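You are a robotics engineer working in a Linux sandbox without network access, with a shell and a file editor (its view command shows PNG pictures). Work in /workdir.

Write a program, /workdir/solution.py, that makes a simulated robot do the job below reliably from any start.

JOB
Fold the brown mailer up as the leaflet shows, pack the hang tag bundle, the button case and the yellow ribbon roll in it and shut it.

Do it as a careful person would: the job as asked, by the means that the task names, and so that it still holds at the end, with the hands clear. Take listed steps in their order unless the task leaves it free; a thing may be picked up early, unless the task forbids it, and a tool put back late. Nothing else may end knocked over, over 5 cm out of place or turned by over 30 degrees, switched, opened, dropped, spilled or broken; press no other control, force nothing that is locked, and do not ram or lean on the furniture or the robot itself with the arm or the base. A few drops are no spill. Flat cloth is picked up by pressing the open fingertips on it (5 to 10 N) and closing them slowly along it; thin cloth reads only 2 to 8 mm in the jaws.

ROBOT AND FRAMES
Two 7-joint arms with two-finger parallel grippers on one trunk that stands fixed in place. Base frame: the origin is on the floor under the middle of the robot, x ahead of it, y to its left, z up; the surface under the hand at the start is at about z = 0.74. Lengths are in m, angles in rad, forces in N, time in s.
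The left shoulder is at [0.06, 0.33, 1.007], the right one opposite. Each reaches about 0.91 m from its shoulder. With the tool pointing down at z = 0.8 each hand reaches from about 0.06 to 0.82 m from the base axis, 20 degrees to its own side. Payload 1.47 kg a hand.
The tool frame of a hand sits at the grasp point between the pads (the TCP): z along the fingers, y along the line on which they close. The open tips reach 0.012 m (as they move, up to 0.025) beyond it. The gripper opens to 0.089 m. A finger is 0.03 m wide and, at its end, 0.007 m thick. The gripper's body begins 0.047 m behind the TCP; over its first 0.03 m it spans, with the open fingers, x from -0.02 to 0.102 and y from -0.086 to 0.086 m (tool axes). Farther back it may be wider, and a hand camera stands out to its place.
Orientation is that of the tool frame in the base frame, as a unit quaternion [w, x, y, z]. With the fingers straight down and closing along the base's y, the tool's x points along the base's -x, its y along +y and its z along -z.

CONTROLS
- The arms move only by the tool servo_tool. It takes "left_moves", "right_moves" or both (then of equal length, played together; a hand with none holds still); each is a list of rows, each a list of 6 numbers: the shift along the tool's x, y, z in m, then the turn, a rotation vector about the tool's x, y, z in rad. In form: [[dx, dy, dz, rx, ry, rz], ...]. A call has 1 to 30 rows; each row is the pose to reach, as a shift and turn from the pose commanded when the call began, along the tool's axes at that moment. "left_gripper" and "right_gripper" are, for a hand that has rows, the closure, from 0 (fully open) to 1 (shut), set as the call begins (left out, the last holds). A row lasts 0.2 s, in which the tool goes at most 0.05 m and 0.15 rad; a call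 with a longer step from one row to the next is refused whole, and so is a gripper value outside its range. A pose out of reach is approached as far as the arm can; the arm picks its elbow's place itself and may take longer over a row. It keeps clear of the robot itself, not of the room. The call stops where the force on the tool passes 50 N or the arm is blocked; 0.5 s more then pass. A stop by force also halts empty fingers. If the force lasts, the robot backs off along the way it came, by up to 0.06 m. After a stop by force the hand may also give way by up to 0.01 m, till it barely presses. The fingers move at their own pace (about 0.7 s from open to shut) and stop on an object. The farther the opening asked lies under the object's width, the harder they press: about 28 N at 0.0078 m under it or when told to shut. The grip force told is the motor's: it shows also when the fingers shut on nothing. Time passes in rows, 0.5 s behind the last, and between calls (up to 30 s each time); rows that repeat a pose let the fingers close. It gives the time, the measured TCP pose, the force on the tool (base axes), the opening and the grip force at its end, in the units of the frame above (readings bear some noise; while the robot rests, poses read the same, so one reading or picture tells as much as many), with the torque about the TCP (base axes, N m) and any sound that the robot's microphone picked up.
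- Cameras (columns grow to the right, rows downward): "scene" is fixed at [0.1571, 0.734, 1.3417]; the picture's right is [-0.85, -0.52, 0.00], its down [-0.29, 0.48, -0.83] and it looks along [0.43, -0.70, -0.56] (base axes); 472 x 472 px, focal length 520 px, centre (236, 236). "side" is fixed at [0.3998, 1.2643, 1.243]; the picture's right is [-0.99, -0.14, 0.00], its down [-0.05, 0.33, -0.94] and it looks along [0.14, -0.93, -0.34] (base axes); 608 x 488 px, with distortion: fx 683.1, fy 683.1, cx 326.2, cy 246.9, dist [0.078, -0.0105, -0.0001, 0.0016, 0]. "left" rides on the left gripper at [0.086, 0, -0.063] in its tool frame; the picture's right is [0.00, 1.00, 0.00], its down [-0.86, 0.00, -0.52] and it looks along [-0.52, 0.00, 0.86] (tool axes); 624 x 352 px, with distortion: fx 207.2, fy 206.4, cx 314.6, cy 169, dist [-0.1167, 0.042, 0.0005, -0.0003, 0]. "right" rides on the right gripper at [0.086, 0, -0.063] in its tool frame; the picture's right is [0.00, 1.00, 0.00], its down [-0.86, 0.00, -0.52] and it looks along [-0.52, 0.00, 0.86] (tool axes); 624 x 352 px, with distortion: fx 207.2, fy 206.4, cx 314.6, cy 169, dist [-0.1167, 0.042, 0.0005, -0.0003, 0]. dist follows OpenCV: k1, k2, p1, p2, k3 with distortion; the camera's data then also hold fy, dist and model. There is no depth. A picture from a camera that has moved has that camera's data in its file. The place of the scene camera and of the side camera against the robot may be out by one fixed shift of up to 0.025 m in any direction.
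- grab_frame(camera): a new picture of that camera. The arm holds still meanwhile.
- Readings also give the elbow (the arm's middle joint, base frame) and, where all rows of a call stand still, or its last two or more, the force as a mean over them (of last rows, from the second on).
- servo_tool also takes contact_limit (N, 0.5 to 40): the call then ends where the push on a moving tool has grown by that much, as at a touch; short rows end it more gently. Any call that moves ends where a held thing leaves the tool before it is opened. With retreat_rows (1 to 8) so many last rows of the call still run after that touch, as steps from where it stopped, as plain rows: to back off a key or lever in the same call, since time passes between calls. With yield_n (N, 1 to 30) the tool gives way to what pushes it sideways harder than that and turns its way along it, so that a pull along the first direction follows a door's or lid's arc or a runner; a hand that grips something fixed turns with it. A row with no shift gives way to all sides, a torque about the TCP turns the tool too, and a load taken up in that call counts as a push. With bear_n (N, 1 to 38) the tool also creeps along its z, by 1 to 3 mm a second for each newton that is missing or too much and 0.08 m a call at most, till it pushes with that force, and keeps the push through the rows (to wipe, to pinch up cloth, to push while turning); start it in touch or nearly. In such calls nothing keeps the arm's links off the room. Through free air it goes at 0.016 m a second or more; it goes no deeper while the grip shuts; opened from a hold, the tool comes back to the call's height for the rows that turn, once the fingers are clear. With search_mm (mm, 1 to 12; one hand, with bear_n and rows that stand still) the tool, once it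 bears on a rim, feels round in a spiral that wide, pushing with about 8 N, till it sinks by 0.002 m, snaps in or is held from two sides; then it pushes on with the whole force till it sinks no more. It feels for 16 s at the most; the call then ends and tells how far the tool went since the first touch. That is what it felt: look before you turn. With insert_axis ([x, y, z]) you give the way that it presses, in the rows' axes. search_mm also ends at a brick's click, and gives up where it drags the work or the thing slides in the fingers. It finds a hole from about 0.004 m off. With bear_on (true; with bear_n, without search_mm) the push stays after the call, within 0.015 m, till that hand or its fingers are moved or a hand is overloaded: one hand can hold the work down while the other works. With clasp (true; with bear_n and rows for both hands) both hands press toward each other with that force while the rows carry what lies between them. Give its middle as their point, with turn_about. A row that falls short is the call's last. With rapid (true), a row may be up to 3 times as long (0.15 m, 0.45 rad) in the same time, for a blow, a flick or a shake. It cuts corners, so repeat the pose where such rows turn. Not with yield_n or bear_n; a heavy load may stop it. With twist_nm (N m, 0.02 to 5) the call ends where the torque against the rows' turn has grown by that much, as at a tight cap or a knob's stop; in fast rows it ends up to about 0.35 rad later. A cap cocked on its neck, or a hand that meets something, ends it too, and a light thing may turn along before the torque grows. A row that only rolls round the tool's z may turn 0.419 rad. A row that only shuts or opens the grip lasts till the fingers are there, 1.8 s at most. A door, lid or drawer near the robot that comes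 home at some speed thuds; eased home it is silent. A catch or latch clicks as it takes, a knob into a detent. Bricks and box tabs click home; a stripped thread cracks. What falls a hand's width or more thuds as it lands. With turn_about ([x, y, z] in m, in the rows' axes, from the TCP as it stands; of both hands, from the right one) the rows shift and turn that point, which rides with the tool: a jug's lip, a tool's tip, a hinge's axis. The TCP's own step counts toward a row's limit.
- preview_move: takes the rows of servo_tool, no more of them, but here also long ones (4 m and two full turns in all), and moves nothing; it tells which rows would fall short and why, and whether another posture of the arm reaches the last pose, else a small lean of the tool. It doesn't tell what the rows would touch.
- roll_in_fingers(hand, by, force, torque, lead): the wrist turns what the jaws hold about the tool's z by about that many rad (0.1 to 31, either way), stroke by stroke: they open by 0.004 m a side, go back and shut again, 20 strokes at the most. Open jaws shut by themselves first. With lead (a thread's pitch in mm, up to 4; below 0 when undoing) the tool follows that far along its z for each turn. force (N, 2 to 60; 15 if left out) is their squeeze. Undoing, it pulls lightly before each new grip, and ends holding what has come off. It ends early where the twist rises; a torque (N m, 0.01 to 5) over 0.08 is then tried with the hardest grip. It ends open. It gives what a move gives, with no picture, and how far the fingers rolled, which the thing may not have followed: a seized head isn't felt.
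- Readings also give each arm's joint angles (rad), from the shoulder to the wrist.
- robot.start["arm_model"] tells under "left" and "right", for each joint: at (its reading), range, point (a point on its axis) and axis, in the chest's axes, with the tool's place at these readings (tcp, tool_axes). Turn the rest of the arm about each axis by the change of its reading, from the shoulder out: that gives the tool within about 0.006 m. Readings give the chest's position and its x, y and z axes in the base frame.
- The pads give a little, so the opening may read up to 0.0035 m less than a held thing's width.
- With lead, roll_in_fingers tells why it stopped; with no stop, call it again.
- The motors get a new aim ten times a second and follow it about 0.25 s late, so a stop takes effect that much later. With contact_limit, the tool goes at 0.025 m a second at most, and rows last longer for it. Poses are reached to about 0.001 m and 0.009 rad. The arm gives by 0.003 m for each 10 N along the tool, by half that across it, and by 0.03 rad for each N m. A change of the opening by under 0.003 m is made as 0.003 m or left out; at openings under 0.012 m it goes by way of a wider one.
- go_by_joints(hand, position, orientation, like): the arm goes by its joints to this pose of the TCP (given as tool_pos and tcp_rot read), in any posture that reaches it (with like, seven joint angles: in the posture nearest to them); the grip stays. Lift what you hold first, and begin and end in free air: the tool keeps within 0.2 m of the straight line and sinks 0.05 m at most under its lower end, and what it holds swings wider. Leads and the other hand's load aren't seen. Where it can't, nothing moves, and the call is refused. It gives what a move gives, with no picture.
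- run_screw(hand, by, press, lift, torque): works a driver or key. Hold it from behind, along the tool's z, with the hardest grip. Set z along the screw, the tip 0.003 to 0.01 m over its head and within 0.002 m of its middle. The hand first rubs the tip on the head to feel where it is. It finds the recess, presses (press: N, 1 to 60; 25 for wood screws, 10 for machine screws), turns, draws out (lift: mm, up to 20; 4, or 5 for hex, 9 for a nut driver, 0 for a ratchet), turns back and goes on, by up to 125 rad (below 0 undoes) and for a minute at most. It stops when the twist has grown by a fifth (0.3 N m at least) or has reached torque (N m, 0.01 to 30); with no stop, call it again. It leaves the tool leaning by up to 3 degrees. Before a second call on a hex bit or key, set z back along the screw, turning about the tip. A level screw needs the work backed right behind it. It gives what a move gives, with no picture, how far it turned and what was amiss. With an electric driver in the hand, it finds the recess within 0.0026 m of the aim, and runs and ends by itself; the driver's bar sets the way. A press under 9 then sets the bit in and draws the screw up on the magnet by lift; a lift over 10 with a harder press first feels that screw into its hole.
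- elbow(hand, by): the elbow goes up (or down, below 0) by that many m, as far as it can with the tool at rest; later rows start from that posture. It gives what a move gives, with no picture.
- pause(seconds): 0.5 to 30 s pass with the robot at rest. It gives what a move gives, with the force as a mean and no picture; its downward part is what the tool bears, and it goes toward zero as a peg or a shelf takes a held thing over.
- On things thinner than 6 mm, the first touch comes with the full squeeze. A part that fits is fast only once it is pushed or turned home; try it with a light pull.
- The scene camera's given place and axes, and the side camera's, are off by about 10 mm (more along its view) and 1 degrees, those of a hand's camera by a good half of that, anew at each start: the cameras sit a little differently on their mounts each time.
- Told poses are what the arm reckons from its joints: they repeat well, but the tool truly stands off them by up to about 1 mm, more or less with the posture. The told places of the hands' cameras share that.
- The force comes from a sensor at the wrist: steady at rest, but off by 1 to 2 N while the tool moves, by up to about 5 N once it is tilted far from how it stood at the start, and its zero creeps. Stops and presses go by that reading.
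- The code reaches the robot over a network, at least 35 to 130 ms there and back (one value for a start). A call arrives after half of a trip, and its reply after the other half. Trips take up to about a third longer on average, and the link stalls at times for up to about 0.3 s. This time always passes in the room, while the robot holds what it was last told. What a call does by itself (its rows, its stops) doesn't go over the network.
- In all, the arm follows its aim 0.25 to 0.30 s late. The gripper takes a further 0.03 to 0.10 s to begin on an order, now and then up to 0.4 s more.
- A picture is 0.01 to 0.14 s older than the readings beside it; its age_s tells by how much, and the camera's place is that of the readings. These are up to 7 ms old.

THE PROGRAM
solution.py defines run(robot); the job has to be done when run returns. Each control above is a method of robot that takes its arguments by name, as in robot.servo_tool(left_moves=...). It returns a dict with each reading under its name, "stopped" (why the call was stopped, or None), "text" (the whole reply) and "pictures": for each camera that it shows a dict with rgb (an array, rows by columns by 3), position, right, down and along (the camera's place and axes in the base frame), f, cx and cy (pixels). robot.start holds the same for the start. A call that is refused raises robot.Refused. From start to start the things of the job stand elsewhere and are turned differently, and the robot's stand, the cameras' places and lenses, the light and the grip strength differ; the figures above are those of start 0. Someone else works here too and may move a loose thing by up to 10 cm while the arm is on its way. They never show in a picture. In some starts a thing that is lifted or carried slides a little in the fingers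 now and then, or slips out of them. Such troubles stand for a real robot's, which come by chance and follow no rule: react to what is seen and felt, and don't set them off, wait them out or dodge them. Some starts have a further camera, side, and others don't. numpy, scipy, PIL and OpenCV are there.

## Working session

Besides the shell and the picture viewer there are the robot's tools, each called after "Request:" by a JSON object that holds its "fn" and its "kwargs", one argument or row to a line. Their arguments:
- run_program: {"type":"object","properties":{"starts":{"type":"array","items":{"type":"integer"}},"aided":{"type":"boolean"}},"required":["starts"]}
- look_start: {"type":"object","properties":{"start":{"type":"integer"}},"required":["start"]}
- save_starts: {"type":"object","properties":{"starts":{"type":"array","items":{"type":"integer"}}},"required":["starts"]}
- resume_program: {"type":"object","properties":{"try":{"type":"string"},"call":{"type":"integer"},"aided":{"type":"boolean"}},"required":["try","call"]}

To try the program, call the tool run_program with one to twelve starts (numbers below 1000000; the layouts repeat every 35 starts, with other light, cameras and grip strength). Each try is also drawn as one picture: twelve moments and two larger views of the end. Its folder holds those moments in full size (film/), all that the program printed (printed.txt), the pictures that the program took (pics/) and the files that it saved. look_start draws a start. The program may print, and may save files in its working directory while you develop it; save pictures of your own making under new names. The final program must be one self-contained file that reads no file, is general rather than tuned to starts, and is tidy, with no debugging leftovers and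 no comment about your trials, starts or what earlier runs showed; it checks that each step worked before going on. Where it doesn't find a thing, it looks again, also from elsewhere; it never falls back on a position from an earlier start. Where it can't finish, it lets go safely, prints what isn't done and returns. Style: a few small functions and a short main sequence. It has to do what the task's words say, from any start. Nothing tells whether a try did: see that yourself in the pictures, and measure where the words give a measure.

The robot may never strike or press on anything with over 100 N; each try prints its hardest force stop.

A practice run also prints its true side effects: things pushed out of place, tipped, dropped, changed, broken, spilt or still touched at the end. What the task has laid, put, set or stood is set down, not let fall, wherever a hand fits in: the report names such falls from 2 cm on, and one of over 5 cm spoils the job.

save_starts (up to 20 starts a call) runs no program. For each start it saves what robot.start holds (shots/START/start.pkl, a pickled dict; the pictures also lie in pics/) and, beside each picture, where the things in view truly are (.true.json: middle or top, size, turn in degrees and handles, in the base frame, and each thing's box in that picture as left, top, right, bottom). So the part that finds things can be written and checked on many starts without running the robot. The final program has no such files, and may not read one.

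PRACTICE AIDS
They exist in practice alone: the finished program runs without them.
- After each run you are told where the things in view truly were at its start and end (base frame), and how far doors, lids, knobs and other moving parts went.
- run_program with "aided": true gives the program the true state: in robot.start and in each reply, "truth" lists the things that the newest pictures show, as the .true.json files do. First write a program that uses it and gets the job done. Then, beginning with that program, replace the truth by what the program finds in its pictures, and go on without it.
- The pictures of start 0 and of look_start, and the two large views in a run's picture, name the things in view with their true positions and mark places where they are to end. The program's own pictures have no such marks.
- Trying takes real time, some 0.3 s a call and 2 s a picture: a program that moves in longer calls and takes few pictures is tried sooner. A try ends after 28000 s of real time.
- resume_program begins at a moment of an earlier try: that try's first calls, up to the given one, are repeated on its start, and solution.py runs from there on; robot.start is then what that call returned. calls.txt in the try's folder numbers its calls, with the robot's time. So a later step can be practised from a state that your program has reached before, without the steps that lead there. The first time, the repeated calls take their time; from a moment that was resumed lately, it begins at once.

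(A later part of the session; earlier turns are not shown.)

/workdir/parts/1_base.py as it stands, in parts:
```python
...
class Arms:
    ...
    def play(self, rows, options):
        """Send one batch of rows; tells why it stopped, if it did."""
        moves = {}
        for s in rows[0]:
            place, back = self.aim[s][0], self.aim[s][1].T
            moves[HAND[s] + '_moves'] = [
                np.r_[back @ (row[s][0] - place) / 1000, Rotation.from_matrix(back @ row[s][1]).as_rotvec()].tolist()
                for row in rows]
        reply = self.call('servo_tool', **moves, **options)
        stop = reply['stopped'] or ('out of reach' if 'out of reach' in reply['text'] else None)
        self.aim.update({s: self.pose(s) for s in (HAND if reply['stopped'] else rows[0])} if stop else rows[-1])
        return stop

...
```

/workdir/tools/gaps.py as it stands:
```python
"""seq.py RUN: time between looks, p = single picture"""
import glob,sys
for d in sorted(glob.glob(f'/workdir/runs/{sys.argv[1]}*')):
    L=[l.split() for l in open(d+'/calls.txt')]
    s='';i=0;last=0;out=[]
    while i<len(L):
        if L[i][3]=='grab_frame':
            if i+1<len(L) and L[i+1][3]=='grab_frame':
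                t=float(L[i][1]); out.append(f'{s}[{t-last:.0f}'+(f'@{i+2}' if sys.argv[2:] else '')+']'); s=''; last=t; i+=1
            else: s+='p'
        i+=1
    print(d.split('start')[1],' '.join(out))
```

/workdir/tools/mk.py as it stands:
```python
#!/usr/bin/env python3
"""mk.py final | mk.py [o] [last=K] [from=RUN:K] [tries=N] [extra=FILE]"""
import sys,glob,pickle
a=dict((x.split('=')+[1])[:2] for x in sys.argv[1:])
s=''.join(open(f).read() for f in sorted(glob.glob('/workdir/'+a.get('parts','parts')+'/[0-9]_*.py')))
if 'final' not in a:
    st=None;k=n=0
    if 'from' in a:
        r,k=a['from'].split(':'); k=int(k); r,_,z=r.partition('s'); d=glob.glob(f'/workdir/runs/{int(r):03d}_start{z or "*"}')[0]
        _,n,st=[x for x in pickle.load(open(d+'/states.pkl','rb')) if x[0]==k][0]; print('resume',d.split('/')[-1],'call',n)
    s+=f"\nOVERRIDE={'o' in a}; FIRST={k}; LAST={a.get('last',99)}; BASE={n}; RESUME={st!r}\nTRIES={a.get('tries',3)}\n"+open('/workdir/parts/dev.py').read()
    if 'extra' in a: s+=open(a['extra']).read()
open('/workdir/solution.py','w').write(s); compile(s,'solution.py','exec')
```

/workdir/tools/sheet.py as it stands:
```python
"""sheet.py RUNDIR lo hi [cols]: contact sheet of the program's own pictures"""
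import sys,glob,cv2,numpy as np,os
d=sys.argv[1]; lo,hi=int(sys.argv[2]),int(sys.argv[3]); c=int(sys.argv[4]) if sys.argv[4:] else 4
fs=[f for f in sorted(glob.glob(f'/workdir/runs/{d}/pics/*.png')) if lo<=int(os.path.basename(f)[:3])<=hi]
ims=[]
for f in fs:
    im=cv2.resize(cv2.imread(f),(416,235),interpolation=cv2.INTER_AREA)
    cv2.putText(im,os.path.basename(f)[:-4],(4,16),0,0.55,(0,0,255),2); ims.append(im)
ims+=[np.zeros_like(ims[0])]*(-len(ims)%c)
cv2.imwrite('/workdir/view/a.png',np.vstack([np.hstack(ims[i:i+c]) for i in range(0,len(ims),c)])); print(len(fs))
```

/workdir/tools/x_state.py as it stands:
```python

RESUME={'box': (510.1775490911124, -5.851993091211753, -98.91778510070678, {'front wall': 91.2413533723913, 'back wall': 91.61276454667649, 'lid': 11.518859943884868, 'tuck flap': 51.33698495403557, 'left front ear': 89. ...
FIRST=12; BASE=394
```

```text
truly, at the start (base frame, m): brown mailer middle [0.447, 0.245, 0.741], turned -128.0 degrees; hang tag bundle middle [0.425, -0.044, 0.748], turned -29.0 degrees; brown mailer inside top [0.451, 0.242, 0.743], turned -128.0 degrees; button case middle [0.562, 0.52, 0.748], turned 62.0 degrees; yellow ribbon roll middle [0.433, -0.17, 0.748], turned -86.0 degrees; brown mailer left front ear middle [0.448, 0.391, 0.741], turned to -0.0 degrees (shut 90.0, open 0.0); brown mailer right lid wing middle [0.526, 0.052, 0.741], turned to 0.0 degrees (shut 90.0, open 0.0); brown mailer right back ear middle [0.447, 0.098, 0.741], turned to 0.0 degrees (shut 90.0, open 0.0); brown mailer left inner wall middle [0.566, 0.399, 0.741], turned to 0.0 degrees (shut 90.0, open 0.0); brown mailer left wall top middle [0.545, 0.372, 0.741], turned to 0.0 degrees (shut 90.0, open 0.0); brown mailer left outer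 wall middle [0.524, 0.344, 0.741], turned to -0.0 degrees (shut 90.0, open 0.0); brown mailer right inner wall middle [0.329, 0.091, 0.741], turned to 0.0 degrees (shut 90.0, open 0.0); brown mailer right wall top middle [0.35, 0.118, 0.741], turned to 0.0 degrees (shut 90.0, open 0.0); brown mailer right outer wall middle [0.371, 0.146, 0.741], turned to -0.0 degrees (shut 90.0, open 0.0); brown mailer lid middle [0.59, 0.135, 0.741], turned to -0.0 degrees (shut 90.0, open 0.0); brown mailer front wall middle [0.376, 0.3, 0.741], turned to 0.0 degrees (shut 90.0, open 0.0)
truly, at the end (base frame, m): brown mailer middle [0.514, 0.022, 0.741], turned -87.0 degrees; hang tag bundle middle [0.521, 0.022, 0.751], turned 4.0 degrees; brown mailer inside top [0.518, 0.022, 0.743], turned -87.0 degrees; button case middle [0.52, 0.021, 0.767], turned 4.0 degrees; yellow ribbon roll middle [0.514, 0.021, 0.784], turned -8.0 degrees; brown mailer right wall top middle [0.518, -0.068, 0.804], turned to 91.9 degrees (shut 90.0, open 0.0); brown mailer left wall top middle [0.51, 0.112, 0.804], turned to 94.9 degrees (shut 90.0, open 0.0); brown mailer right lid wing middle [0.518, -0.061, 0.779], turned to 89.0 degrees (shut 90.0, open 0.0); brown mailer left lid wing middle [0.51, 0.104, 0.779], turned to 88.0 degrees (shut 90.0, open 0.0); brown mailer lid middle [0.514, 0.022, 0.803], turned to 90.7 degrees (shut 90.0, open 0.0); brown mailer right outer wall middle [0.518, -0.072, 0.773], turned to 89.6 degrees (shut 90.0, open 0.0); brown mailer left outer wall middle [0.509, 0.115, 0.773], turned to 89.6 degrees (shut 90.0, open 0.0); brown mailer right inner wall middle [0.518, -0.065, 0.773], turned to 87.5 degrees (shut 90.0, open 0.0); brown mailer left inner wall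 middle [0.51, 0.109, 0.773], turned to 85.4 degrees (shut 90.0, open 0.0); brown mailer right front ear middle [0.485, -0.07, 0.772], turned to 89.5 degrees (shut 90.0, open 0.0); brown mailer left back ear middle [0.542, 0.113, 0.771], turned to 89.5 degrees (shut 90.0, open 0.0)
truly, parts that move: brown mailer left front ear turns from 90 (shut) to 0 (open) degrees: -0 at the start, -6.6 to 146.1 on the way, 89.5 at the end; brown mailer right lid wing turns from 90 (shut) to 0 (open) degrees: 0 at the start, -0.5 to 93.2 on the way, 89 at the end; brown mailer right back ear turns from 90 (shut) to 0 (open) degrees: 0 at the start, -3.4 to 147.5 on the way, 89.5 at the end; brown mailer left inner wall turns from 90 (shut) to 0 (open) degrees: 0 at the start, 0 to 108.4 on the way, 85.4 at the end; brown mailer left wall top turns from 90 (shut) to 0 (open) degrees: 0 at the start, -0.5 to 99.4 on the way, 94.9 at the end; brown mailer left outer wall turns from 90 (shut) to 0 (open) degrees: -0 at the start, -0.1 to 90.4 on the way, 89.6 at the end; brown mailer right inner wall turns from 90 (shut) to 0 (open) degrees: 0 at the start, 0 to 109.5 on the way, 87.5 at the end; brown mailer right wall top turns from 90 (shut) to 0 (open) degrees: 0 at the start, -0.6 to 95.5 on the way, 91.9 at the end
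The mailer is folded, packed and shut.

start 1839: the program ran to its end; ended at 980 s after 413 calls; force stops 0; side effects: none; picture: runs/076_start1839/film.png
truly, at the start (base frame, m): brown mailer middle [0.513, 0.072, 0.741], turned -149.0 degrees; hang tag bundle middle [0.55, -0.326, 0.748], turned 105.0 degrees; brown mailer inside top [0.515, 0.069, 0.743], turned -149.0 degrees; button case middle [0.567, 0.393, 0.748], turned -92.0 degrees; yellow ribbon roll middle [0.391, -0.235, 0.748], turned 76.0 degrees; brown mailer right lid wing middle [0.517, -0.136, 0.741], turned to 0.0 degrees (shut 90.0, open 0.0); brown mailer right back ear middle [0.46, -0.064, 0.741], turned to 0.0 degrees (shut 90.0, open 0.0); brown mailer right inner wall middle [0.347, -0.029, 0.741], turned to 0.0 degrees (shut 90.0, open 0.0); brown mailer right wall top middle [0.376, -0.011, 0.741], turned to 0.0 degrees (shut 90.0, open 0.0); brown mailer right outer wall middle [0.406, 0.007, 0.741], turned to -0.0 degrees (shut 90.0, open 0.0); brown mailer lid middle [0.606, -0.081, 0.741], turned to -0.0 degrees (shut 90.0, open 0.0); brown mailer front wall middle [0.466, 0.149, 0.741], turned to 0.0 degrees (shut 90.0, open 0.0); brown mailer back wall middle [0.56, -0.005, 0.741], turned to -0.0 degrees (shut 90.0, open 0.0); brown mailer tuck flap middle [0.651, -0.154, 0.741], turned to -0.0 degrees (shut 90.0, open 0.0); brown mailer left front ear middle [0.566, 0.209, 0.741], turned to -0.0 degrees (shut 90.0, open 0.0); brown mailer right front ear middle [0.367, 0.088, 0.741], turned to -0.0 degrees (shut 90.0, open 0.0)
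truly, at the end (base frame, m): brown mailer middle [0.517, 0.018, 0.741], turned -92.0 degrees; hang tag bundle middle [0.524, 0.014, 0.751], turned 178.0 degrees; brown mailer inside top [0.521, 0.018, 0.743], turned -92.0 degrees; button case middle [0.533, 0.016, 0.767], turned 179.0 degrees; yellow ribbon roll middle [0.528, 0.014, 0.784], turned 164.0 degrees; brown mailer left wall top middle [0.521, 0.108, 0.804], turned to 94.8 degrees (shut 90.0, open 0.0); brown mailer right wall top middle [0.513, -0.072, 0.804], turned to 91.6 degrees (shut 90.0, open 0.0); brown mailer left lid wing middle [0.521, 0.101, 0.779], turned to 88.0 degrees (shut 90.0, open 0.0); brown mailer right lid wing middle [0.514, -0.064, 0.779], turned to 89.0 degrees (shut 90.0, open 0.0); brown mailer lid middle [0.517, 0.018, 0.803], turned to 90.6 degrees (shut 90.0, open 0.0); brown mailer left outer wall middle [0.521, 0.112, 0.773], turned to 89.6 degrees (shut 90.0, open 0.0); brown mailer left inner wall middle [0.52, 0.105, 0.773], turned to 85.5 degrees (shut 90.0, open 0.0); brown mailer right outer wall middle [0.513, -0.075, 0.773], turned to 89.6 degrees (shut 90.0, open 0.0); brown mailer left front ear middle [0.488, 0.11, 0.772], turned to 89.5 degrees (shut 90.0, open 0.0); brown mailer right inner wall middle [0.513, -0.068, 0.773], turned to 87.8 degrees (shut 90.0, open 0.0); brown mailer left back ear middle [0.553, 0.107, 0.771], turned to 89.5 degrees (shut 90.0, open 0.0)
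truly, parts that move: brown mailer right lid wing turns from 90 (shut) to 0 (open) degrees: 0 at the start, -0.6 to 94.9 on the way, 89 at the end; brown mailer right back ear turns from 90 (shut) to 0 (open) degrees: 0 at the start, -3.4 to 142.3 on the way, 89.5 at the end; brown mailer right inner wall turns from 90 (shut) to 0 (open) degrees: 0 at the start, 0 to 109.4 on the way, 87.8 at the end; brown mailer right wall top turns from 90 (shut) to 0 (open) degrees: 0 at the start, -0.5 to 95.2 on the way, 91.6 at the end; brown mailer right outer wall turns from 90 (shut) to 0 (open) degrees: -0 at the start, -0 to 90.4 on the way, 89.6 at the end; brown mailer lid turns from 90 (shut) to 0 (open) degrees: -0 at the start, -13.1 to 90.6 on the way, 90.6 at the end; brown mailer front wall turns from 90 (shut) to 0 (open) degrees: 0 at the start, 0 to 138 on the way, 89.2 at the end; brown mailer back wall turns from 90 (shut) to 0 (open) degrees: -0 at the start, -0.5 to 91.3 on the way, 91.2 at the end
The mailer is folded, packed and shut.

start 1876: the program ran to its end; ended at 1005 s after 417 calls; force stops 0; side effects: none; picture: runs/076_start1876/film.png
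truly, at the start (base frame, m): brown mailer middle [0.497, 0.103, 0.741], turned 80.0 degrees; hang tag bundle middle [0.405, -0.16, 0.748], turned -38.0 degrees; brown mailer inside top [0.493, 0.104, 0.743], turned 80.0 degrees; button case middle [0.539, 0.428, 0.748], turned -132.0 degrees; yellow ribbon roll middle [0.654, -0.184, 0.748], turned 25.0 degrees; brown mailer left inner wall middle [0.463, -0.088, 0.741], turned to 0.0 degrees (shut 90.0, open 0.0); brown mailer left wall top middle [0.469, -0.054, 0.741], turned to 0.0 degrees (shut 90.0, open 0.0); brown mailer left outer wall middle [0.475, -0.02, 0.741], turned to -0.0 degrees (shut 90.0, open 0.0); brown mailer left back ear middle [0.389, 0.004, 0.741], turned to 0.0 degrees (shut 90.0, open 0.0); brown mailer left front ear middle [0.564, -0.027, 0.741], turned to -0.0 degrees (shut 90.0, open 0.0); brown mailer right back ear middle [0.429, 0.233, 0.741], turned to 0.0 degrees (shut 90.0, open 0.0); brown mailer left lid wing middle [0.301, 0.031, 0.741], turned to 0.0 degrees (shut 90.0, open 0.0); brown mailer right lid wing middle [0.337, 0.238, 0.741], turned to 0.0 degrees (shut 90.0, open 0.0); brown mailer back wall middle [0.407, 0.119, 0.741], turned to -0.0 degrees (shut 90.0, open 0.0); brown mailer right outer wall middle [0.518, 0.226, 0.741], turned to -0.0 degrees (shut 90.0, open 0.0); brown mailer lid middle [0.32, 0.134, 0.741], turned to -0.0 degrees (shut 90.0, open 0.0)
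truly, at the end (base frame, m): brown mailer middle [0.507, 0.021, 0.741], turned -89.0 degrees; hang tag bundle middle [0.507, 0.022, 0.751], turned -179.0 degrees; brown mailer inside top [0.511, 0.021, 0.743], turned -89.0 degrees; button case middle [0.517, 0.022, 0.767], turned 1.0 degrees; yellow ribbon roll middle [0.509, 0.022, 0.784], turned 114.0 degrees; brown mailer left wall top middle [0.505, 0.112, 0.804], turned to 94.9 degrees (shut 90.0, open 0.0); brown mailer right wall top middle [0.509, -0.069, 0.804], turned to 92.1 degrees (shut 90.0, open 0.0); brown mailer left lid wing middle [0.505, 0.104, 0.78], turned to 88.0 degrees (shut 90.0, open 0.0); brown mailer right lid wing middle [0.508, -0.061, 0.78], turned to 89.0 degrees (shut 90.0, open 0.0); brown mailer lid middle [0.507, 0.021, 0.803], turned to 89.9 degrees (shut 90.0, open 0.0); brown mailer left outer wall middle [0.504, 0.115, 0.773], turned to 89.6 degrees (shut 90.0, open 0.0); brown mailer right outer wall middle [0.509, -0.072, 0.773], turned to 89.6 degrees (shut 90.0, open 0.0); brown mailer left inner wall middle [0.505, 0.108, 0.773], turned to 85.5 degrees (shut 90.0, open 0.0); brown mailer right inner wall middle [0.508, -0.065, 0.773], turned to 87.3 degrees (shut 90.0, open 0.0); brown mailer right front ear middle [0.475, -0.069, 0.772], turned to 89.5 degrees (shut 90.0, open 0.0); brown mailer left back ear middle [0.537, 0.112, 0.771], turned to 89.5 degrees (shut 90.0, open 0.0)
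truly, parts that move: brown mailer left inner wall turns from 90 (shut) to 0 (open) degrees: 0 at the start, 0 to 110.6 on the way, 85.5 at the end; brown mailer left wall top turns from 90 (shut) to 0 (open) degrees: 0 at the start, -0.4 to 99.5 on the way, 94.9 at the end; brown mailer left outer wall turns from 90 (shut) to 0 (open) degrees: -0 at the start, -0.1 to 90.4 on the way, 89.6 at the end; brown mailer left back ear turns from 90 (shut) to 0 (open) degrees: 0 at the start, -1.2 to 154.3 on the way, 89.5 at the end; brown mailer left front ear turns from 90 (shut) to 0 (open) degrees: -0 at the start, -3.9 to 142.8 on the way, 89.5 at the end; brown mailer right back ear turns from 90 (shut) to 0 (open) degrees: 0 at the start, -4.1 to 147.7 on the way, 89.5 at the end; brown mailer left lid wing turns from 90 (shut) to 0 (open) degrees: 0 at the start, -0.2 to 94.2 on the way, 88 at the end; brown mailer right lid wing turns from 90 (shut) to 0 (open) degrees: 0 at the start, -0.4 to 93.4 on the way, 89 at the end
The mailer is folded, packed and shut.

start 1913: the program ran to its end; ended at 964 s after 412 calls; force stops 0; side effects: none; picture: runs/076_start1913/film.png
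truly, at the start (base frame, m): brown mailer middle [0.467, 0.153, 0.741], turned -98.0 degrees; hang tag bundle middle [0.425, -0.155, 0.748], turned -25.0 degrees; brown mailer inside top [0.471, 0.153, 0.743], turned -98.0 degrees; button case middle [0.329, 0.41, 0.748], turned -50.0 degrees; yellow ribbon roll middle [0.585, -0.076, 0.748], turned -62.0 degrees; brown mailer right inner wall middle [0.439, -0.039, 0.741], turned to 0.0 degrees (shut 90.0, open 0.0); brown mailer right wall top middle [0.444, -0.005, 0.741], turned to 0.0 degrees (shut 90.0, open 0.0); brown mailer right outer wall middle [0.449, 0.03, 0.741], turned to -0.0 degrees (shut 90.0, open 0.0); brown mailer right back ear middle [0.539, 0.026, 0.741], turned to 0.0 degrees (shut 90.0, open 0.0); brown mailer right front ear middle [0.362, 0.052, 0.741], turned to -0.0 degrees (shut 90.0, open 0.0); brown mailer right lid wing middle [0.63, 0.023, 0.741], turned to 0.0 degrees (shut 90.0, open 0.0); brown mailer back wall middle [0.557, 0.14, 0.741], turned to -0.0 degrees (shut 90.0, open 0.0); brown mailer left front ear middle [0.396, 0.281, 0.741], turned to -0.0 degrees (shut 90.0, open 0.0); brown mailer front wall middle [0.378, 0.167, 0.741], turned to 0.0 degrees (shut 90.0, open 0.0); brown mailer left outer wall middle [0.486, 0.277, 0.741], turned to -0.0 degrees (shut 90.0, open 0.0); brown mailer left wall top middle [0.491, 0.312, 0.741], turned to 0.0 degrees (shut 90.0, open 0.0)
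truly, at the end (base frame, m): brown mailer middle [0.514, 0.021, 0.741], turned -90.0 degrees; hang tag bundle middle [0.527, 0.02, 0.751], turned 0.0 degrees; brown mailer inside top [0.518, 0.021, 0.743], turned -90.0 degrees; button case middle [0.528, 0.021, 0.767], turned -180.0 degrees; yellow ribbon roll middle [0.52, 0.02, 0.784], turned 21.0 degrees; brown mailer right wall top middle [0.515, -0.069, 0.804], turned to 92.2 degrees (shut 90.0, open 0.0); brown mailer left wall top middle [0.513, 0.112, 0.804], turned to 94.9 degrees (shut 90.0, open 0.0); brown mailer right lid wing middle [0.515, -0.061, 0.779], turned to 89.0 degrees (shut 90.0, open 0.0); brown mailer left lid wing middle [0.514, 0.104, 0.779], turned to 88.0 degrees (shut 90.0, open 0.0); brown mailer lid middle [0.514, 0.021, 0.803], turned to 90.5 degrees (shut 90.0, open 0.0); brown mailer right outer wall middle [0.515, -0.072, 0.773], turned to 89.6 degrees (shut 90.0, open 0.0); brown mailer left outer wall middle [0.513, 0.115, 0.773], turned to 89.6 degrees (shut 90.0, open 0.0); brown mailer right inner wall middle [0.515, -0.065, 0.773], turned to 87.1 degrees (shut 90.0, open 0.0); brown mailer left inner wall middle [0.513, 0.108, 0.773], turned to 85.4 degrees (shut 90.0, open 0.0); brown mailer right front ear middle [0.482, -0.069, 0.772], turned to 89.5 degrees (shut 90.0, open 0.0); brown mailer left front ear middle [0.48, 0.111, 0.772], turned to 89.5 degrees (shut 90.0, open 0.0)
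truly, parts that move: brown mailer right inner wall turns from 90 (shut) to 0 (open) degrees: 0 at the start, 0 to 109.4 on the way, 87.1 at the end; brown mailer right wall top turns from 90 (shut) to 0 (open) degrees: 0 at the start, -0.6 to 94.3 on the way, 92.2 at the end; brown mailer right outer wall turns from 90 (shut) to 0 (open) degrees: -0 at the start, -0 to 90.4 on the way, 89.6 at the end; brown mailer right back ear turns from 90 (shut) to 0 (open) degrees: 0 at the start, -4.3 to 145.2 on the way, 89.5 at the end; brown mailer right front ear turns from 90 (shut) to 0 (open) degrees: -0 at the start, -6.2 to 146.9 on the way, 89.5 at the end; brown mailer right lid wing turns from 90 (shut) to 0 (open) degrees: 0 at the start, -0.3 to 93.5 on the way, 89 at the end; brown mailer back wall turns from 90 (shut) to 0 (open) degrees: -0 at the start, -0.7 to 91.2 on the way, 91.2 at the end; brown mailer left front ear turns from 90 (shut) to 0 (open) degrees: -0 at the start, -6.2 to 149.2 on the way, 89.5 at the end
The mailer is folded, packed and shut.
```

```bash
cd /workdir; cp -r parts parts_076; python3 tools/gaps.py 076; tail -90 runs/076_start1506/calls.txt | sed 's/ s / /; s/servo_tool/s/' | tr '\n' ';'; ls runs/076_start1506/pics | grep png | tail -14 | tr '\n' ' '; python3 tools/sheet.py 076_start1506 240 999
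```

```text
1506 [3] [13] pppppp[70] [24] [35] [40] [43] [46] [16] [61] [60] [87] [36] [116] [57] [56]
1543 [3] [12] pppppppppppp[129] [29] [36] [42] [44] [49] [16] [60] [61] [86] [34] [82] pp[45] pp[45] pp[45] [6] [40] [82] [52]
1580 [3] [14] ppppppppp[98] [23] [35] [40] [43] [47] [18] [61] [61] [85] [33] [82] pp[36] ppp[47] pp[32] pppp[50] pp[44] [6] [38] [78] [51]
1617 [3] [14] pppppp[58] [31] [35] [42] [45] [47] [17] [60] [63] [83] [33] [80] pp[42] pp[44] pp[24] pp[44] [5] [38] [76] [51]
1654 [8] [11] ppppppppp[102] [31] [31] [36] [42] [45] [46] [16] [58] [61] [116] [33] [84] pp[44] pp[46] pp[44] [6] [40] [82] [51]
1691 [3] [11] ppppppppp[83] [33] [31] [23] [35] [43] [43] [49] [17] [59] [62] [87] [32] [79] pp[38] pppppp[68] pp[46] pp[46] [6] [40] [79] [51]
1728 [3] [10] ppppppppp[94] [32] [37] [35] [41] [43] [49] [19] [63] [61] [91] [33] [84] pp[38] ppp[52] pp[46] pp[46] [6] [40] [80] [52]
1765 [3] [14] pppppppppppp[149] [25] [35] [42] [45] [47] [18] [61] [61] [87] [34] [80] pp[43] pp[39] pppp[59] pp[44] [5] [41] [79] [51]
1802 [9] [14] pppppp[74] [32] [35] [42] [43] [47] [17] [60] [60] [91] [36] [77] pp[45] pp[45] pp[44] [6] [40] [78] [51]
1839 [4] [14] ppppppppp[105] [33] [35] [44] [43] [47] [17] [62] [62] [89] [33] [82] pp[44] pp[45] pp[45] [5] [38] [79] [54]
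1876 [3] [14] pppppppp[89] [34] [28] [36] [42] [45] [49] [17] [62] [62] [86] [35] [84] pp[46] pp[47] pp[46] [6] [40] [83] [52]
1913 [3] [13] ppppppppp[107] [28] [34] [41] [43] [49] [18] [60] [59] [86] [36] [80] pp[43] pp[44] pp[46] [6] [39] [78] [51]
247 573.8 s;248 575.8 s;249 578.3 s;250 579.5 s;251 580.3 s;252 582.7 s;253 585.2 s;254 586.5 s;255 588.1 s;256 591.5 s;257 592.7 s;258 593.8 s;259 595.0 s;260 596.1 s;261 597.8 s;262 604.2 s;263 606.4 s;264 614.1 s;265 615.5 s;266 616.2 s;267 618.6 s;268 621.2 s;269 622.4 s;270 623.9 s;271 627.3 s;272 628.5 s;273 629.7 s;274 630.8 s;275 632.0 s;276 633.2 s;277 634.9 s;278 637.5 s;279 639.3 s;280 641.7 s;281 647.1 go_by_joints;282 649.2 s;283 649.3 grab_frame;284 649.4 grab_frame;285 656.9 go_by_joints;286 660.9 go_by_joints;287 664.2 s;288 665.9 s;289 667.9 s;290 669.3 s;291 670.9 s;292 672.2 s;293 676.0 s;294 677.4 s;295 681.1 s;296 684.5 s;297 685.7 s;298 686.9 s;299 688.0 s;300 689.2 s;301 690.3 s;302 692.1 s;303 693.9 s;304 695.7 s;305 698.9 s;306 704.3 go_by_joints;307 706.4 s;308 706.5 grab_frame;309 706.6 grab_frame;310 714.2 go_by_joints;311 717.1 go_by_joints;312 720.5 s;313 722.2 s;314 724.2 s;315 725.5 s;316 727.1 s;317 728.6 s;318 732.4 s;319 733.7 s;320 737.3 s;321 740.7 s;322 741.9 s;323 743.0 s;324 744.2 s;325 745.4 s;326 746.5 s;327 748.3 s;328 750.1 s;329 752.0 s;330 754.5 s;331 760.1 go_by_joints;332 762.3 s;333 762.3 grab_frame;334 762.4 grab_frame;335 768.9 s;336 769.9 s;187_left.png 188_right.png 213_left.png 214_right.png 253_left.png 254_right.png 269_left.png 270_right.png 328_left.png 329_right.png 355_left.png 356_right.png 381_left.png 382_right.png 10
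```

View /workdir/view/a.png

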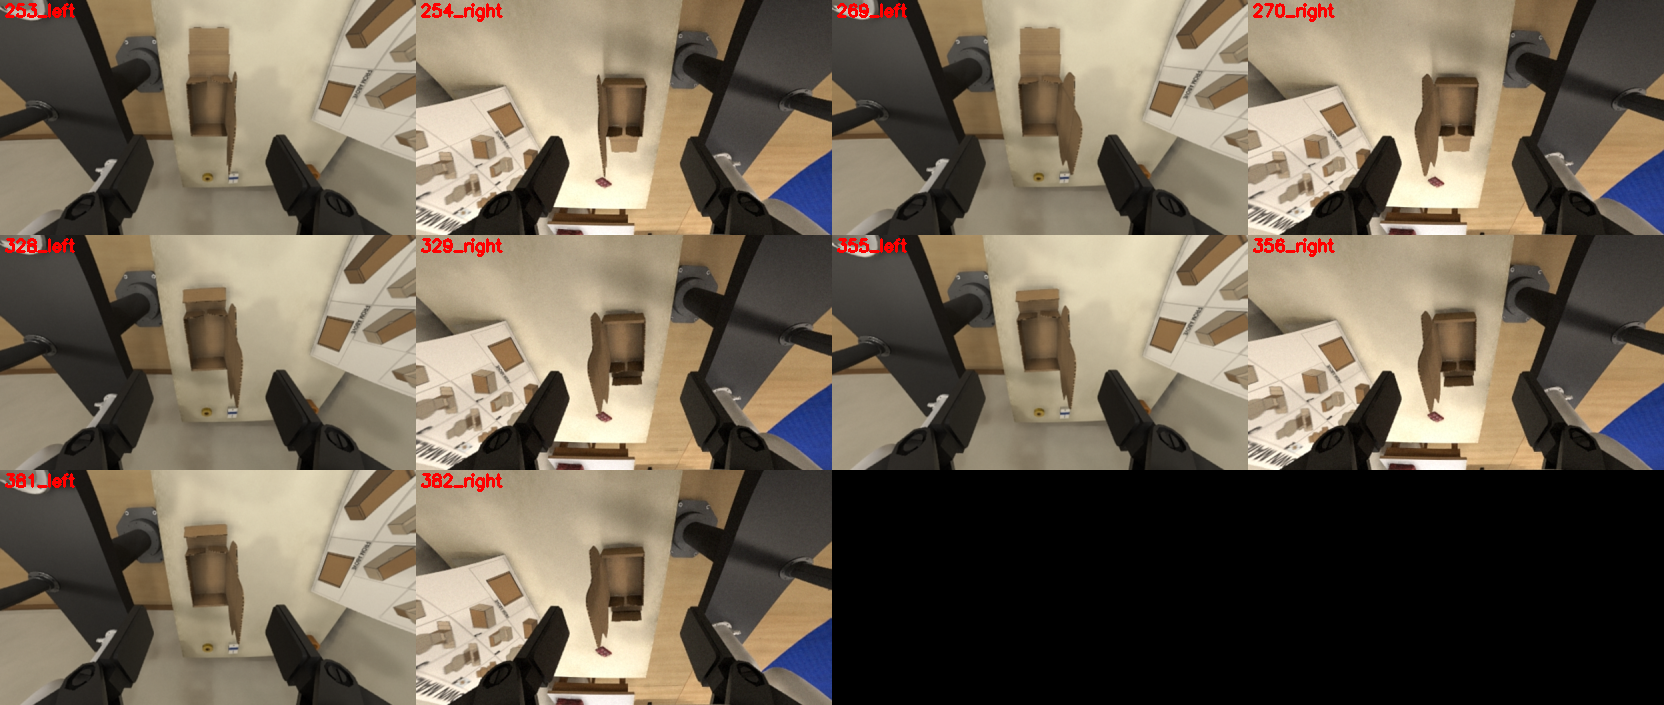

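```bash
cd /workdir/tools; grep grab ../runs/076_start1506/calls.txt | tail -10 | tr '\n' ';'; sed -n 230,262p ../runs/076_start1506/calls.txt | sed 's/ s / /; s/servo_tool/s/' | tr '\n' ';'; n=$(grep grab ../runs/076_start1506/calls.txt | tail -7 | head -1 | cut -d' ' -f1); echo $n; python3 restate.py 076_start1506 9 269 $n; python3 mk.py extra=x_state.py last=9; cat ../parts/2_model.py
```

```text
213 497.2 s grab_frame;214 497.3 s grab_frame;228 532.8 s grab_frame;229 532.9 s grab_frame;283 649.3 s grab_frame;284 649.4 s grab_frame;308 706.5 s grab_frame;309 706.6 s grab_frame;333 762.3 s grab_frame;334 762.4 s grab_frame;230 537.3 go_by_joints;231 541.6 go_by_joints;232 545.0 s;233 546.6 s;234 548.5 s;235 549.9 s;236 551.5 s;237 552.8 s;238 556.8 s;239 558.9 s;240 562.5 s;241 566.4 s;242 567.6 s;243 568.7 s;244 569.9 s;245 571.1 s;246 572.2 s;247 573.8 s;248 575.8 s;249 578.3 s;250 579.5 s;251 580.3 s;252 582.7 s;253 585.2 s;254 586.5 s;255 588.1 s;256 591.5 s;257 592.7 s;258 593.8 s;259 595.0 s;260 596.1 s;261 597.8 s;262 604.2 s;229
363.93797442472356 [511.81  27.3    0.  ] -89.60981244578977 {'front wall': 91, 'back wall': 87, 'lid': 0, 'tuck flap': 0, 'left front ear': 90, 'left back ear': 90, 'left outer wall': 0, 'left wall top': 0, 'left inner wall': 0, 'left lid wing': 0, 'right front ear': 90, 'right back ear': 90, 'right outer wall': 90, 'right wall top': 90, 'right inner wall': 90, 'right lid wing': 0} 0.9617722602739726
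# ---------------------------------------------------------- the mailer's shape

def panel_table():
    """name: (parent, way out from the crease, the crease's distance, outline on the flat blank)."""
    def both(half):
        return half + [(-x, y) for x, y in half[::-1]]

    table = {
        'base': (None, Y, 0, both([(93.3, -59), (93.3, 59)])),
        'front wall': ('base', -Y, 59, both([(90, -59), (90, -122), (11, -122), (6, -113)])),
        'back wall': ('base', Y, 59, both([(90, 59), (90, 122)])),
        'lid': ('back wall', Y, 122, both([(82, 122), (82, 236.5)])),
        'tuck flap': ('lid', Y, 236.5, both([(76, 236.5), (76, 273), (69, 286.5), (56, 292.3)])),
    }
    ear = [(90, 62), (139, 62), (143, 67), (143, 104), (120, 117), (90, 119)]
    wing = [(82, 123.5), (96, 129), (108, 137.5), (134.5, 172), (134.5, 210), (82, 228)]
    for s, side in HAND.items():
        for name, parent, crease, outline in (
                ('front ear', 'front wall', 90, [(x, -y) for x, y in ear]),
                ('back ear', 'back wall', 90, ear),
                ('outer wall', 'base', 93.3, [(93.3, -59), (156.3, -59), (156.3, 59), (93.3, 59)]),
                ('wall top', f'{side} outer wall', 156.3, [(156.3, -55), (163, -55), (163, 55), (156.3, 55)]),
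                ('inner wall', f'{side} wall top', 163, [(163, -55), (223, -52), (223, 52), (163, 55)]),
                ('lid wing', 'lid', 82, wing)):
            table[f'{side} {name}'] = (parent, s * X, crease, [(s * x, y) for x, y in outline])
    return table


def rim_points(outline):
    """Points all round a panel, on each of its two faces."""
    corners = np.array(outline, float)
    ring = np.vstack([np.linspace(a, b, int(np.linalg.norm(b - a) / 9) + 1, endpoint=False)
                      for a, b in zip(corners, np.roll(corners, -1, axis=0))])
    return np.vstack([np.c_[ring, np.full(len(ring), z)] for z in (0, 3)])


PANELS = panel_table()
RIMS = {name: rim_points(panel[3]) for name, panel in PANELS.items()}
FACE_ENDS = np.cumsum([len(rim) // 2 for rim in RIMS.values() for _ in range(2)])[:-1]


class Mailer:
    """Where the mailer is and how far each of its creases is folded."""

    def __init__(self, x, y, yaw, folds=None):
        self.place, self.yaw = np.array([x, y, 0.0]), yaw
        self.turn = rot(yaw * Z)
        self.folds = {**dict.fromkeys(list(PANELS)[1:], 0.0), **(folds or {})}

    def moved(self, shift=(0, 0), turn=0, folds=None):
        return Mailer(*(self.place[:2] + shift), self.yaw + turn, {**self.folds, **(folds or {})})

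    def points(self):
        """The rims of all panels in the base frame."""
        frames = {'base': (self.turn, self.place)}
        for name, angle in self.folds.items():
            parent, way, distance, _ = PANELS[name]
            turn, place = frames[parent]
            fold = rot(angle * (way[1] * X - way[0] * Y))
            crease = distance * way + 1.5 * Z
            frames[name] = turn @ fold, place + turn @ (crease - fold @ crease)
        return np.vstack([RIMS[name] @ turn.T + place for name, (turn, place) in frames.items()])

    def pose(self, point, fingers, camera, tool=tip()):
        """The hand pose that puts a point of the tool on a point of the mailer's frame."""
        rotation = self.turn @ axes(fingers, camera)
        return self.place + self.turn @ point - rotation @ tool, rotation

    def is_near(self, other, distance, angle):
        return np.linalg.norm(self.place - other.place) < distance and abs(wrap(self.yaw - other.yaw)) < angle
```

Request:
{"fn": "resume_program", "kwargs": {
  "try": "076_start1506",
  "call": 229,
  "aided": true
}}

```text
start 1506: the program ran to its end; ended at 806 s after 125 calls; force stops 0; side effects: none; picture: runs/077_start1506/film.png
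truly, at the start (base frame, m): brown mailer middle [0.49, 0.096, 0.741], turned -88.0 degrees; hang tag bundle middle [0.676, -0.099, 0.748], turned -88.0 degrees; brown mailer inside top [0.494, 0.096, 0.743], turned -88.0 degrees; button case middle [0.617, 0.485, 0.748], turned 126.0 degrees; yellow ribbon roll middle [0.568, -0.155, 0.748], turned 45.0 degrees; brown mailer right inner wall middle [0.496, -0.098, 0.741], turned to 0.0 degrees (shut 90.0, open 0.0); brown mailer right wall top middle [0.495, -0.064, 0.741], turned to 0.0 degrees (shut 90.0, open 0.0); brown mailer right outer wall middle [0.494, -0.029, 0.741], turned to -0.0 degrees (shut 90.0, open 0.0); brown mailer right front ear middle [0.404, -0.023, 0.741], turned to -0.0 degrees (shut 90.0, open 0.0); brown mailer left front ear middle [0.397, 0.209, 0.741], turned to -0.0 degrees (shut 90.0, open 0.0); brown mailer right back ear middle [0.582, -0.018, 0.741], turned to 0.0 degrees (shut 90.0, open 0.0); brown mailer left inner wall middle [0.484, 0.29, 0.741], turned to 0.0 degrees (shut 90.0, open 0.0); brown mailer left wall top middle [0.485, 0.256, 0.741], turned to 0.0 degrees (shut 90.0, open 0.0); brown mailer left outer wall middle [0.486, 0.221, 0.741], turned to -0.0 degrees (shut 90.0, open 0.0); brown mailer front wall middle [0.4, 0.093, 0.741], turned to 0.0 degrees (shut 90.0, open 0.0); brown mailer left back ear middle [0.576, 0.215, 0.741], turned to 0.0 degrees (shut 90.0, open 0.0)
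truly, at the end (base frame, m): brown mailer middle [0.501, 0.026, 0.741], turned -90.0 degrees; hang tag bundle middle [0.635, -0.395, 0.748], turned -87.0 degrees; brown mailer inside top [0.505, 0.026, 0.743], turned -90.0 degrees; button case middle [0.617, 0.485, 0.748], turned 126.0 degrees; yellow ribbon roll middle [0.504, -0.39, 0.748], turned 45.0 degrees; brown mailer tuck flap middle [0.564, 0.027, 0.947], turned to 1.0 degrees (shut 90.0, open 0.0); brown mailer left lid wing middle [0.562, 0.132, 0.863], turned to 0.0 degrees (shut 90.0, open 0.0); brown mailer right lid wing middle [0.563, -0.079, 0.863], turned to -0.3 degrees (shut 90.0, open 0.0); brown mailer lid middle [0.563, 0.027, 0.862], turned to -0.2 degrees (shut 90.0, open 0.0); brown mailer right wall top middle [0.502, -0.064, 0.805], turned to 84.0 degrees (shut 90.0, open 0.0); brown mailer left inner wall middle [0.501, 0.18, 0.79], turned to 35.9 degrees (shut 90.0, open 0.0); brown mailer right outer wall middle [0.502, -0.067, 0.773], turned to 89.6 degrees (shut 90.0, open 0.0); brown mailer right inner wall middle [0.502, -0.06, 0.774], turned to 95.4 degrees (shut 90.0, open 0.0); brown mailer left back ear middle [0.534, 0.119, 0.772], turned to 85.6 degrees (shut 90.0, open 0.0); brown mailer left front ear middle [0.468, 0.116, 0.772], turned to 90.0 degrees (shut 90.0, open 0.0); brown mailer right back ear middle [0.535, -0.064, 0.772], turned to 89.5 degrees (shut 90.0, open 0.0)
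truly, parts that move: brown mailer right inner wall turns from 90 (shut) to 0 (open) degrees: 0 at the start, 0 to 109.4 on the way, 95.4 at the end; brown mailer right wall top turns from 90 (shut) to 0 (open) degrees: 0 at the start, -0.5 to 93 on the way, 84 at the end; brown mailer right outer wall turns from 90 (shut) to 0 (open) degrees: -0 at the start, -0 to 90.5 on the way, 89.6 at the end; brown mailer right front ear turns from 90 (shut) to 0 (open) degrees: -0 at the start, -4.6 to 146.7 on the way, 89.5 at the end; brown mailer left front ear turns from 90 (shut) to 0 (open) degrees: -0 at the start, -4.6 to 152.8 on the way, 90 at the end; brown mailer right back ear turns from 90 (shut) to 0 (open) degrees: 0 at the start, -3.9 to 146.2 on the way, 89.5 at the end; brown mailer left inner wall turns from 90 (shut) to 0 (open) degrees: 0 at the start, 0 to 70.1 on the way, 35.9 at the end; brown mailer left wall top turns from 90 (shut) to 0 (open) degrees: 0 at the start, -0.4 to 99.7 on the way, 51.2 at the end
  #278 TROUBLE the left wall is not in the fingers
  #317 TROUBLE the left wall is not in the fingers
  #344 TROUBLE the left wall is not in the fingers
Gave up: the left wall is not in the fingers. Not done: roll the left wall in; pack the things; fold the tuck flap; fold the wings in; shut the lid.
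```

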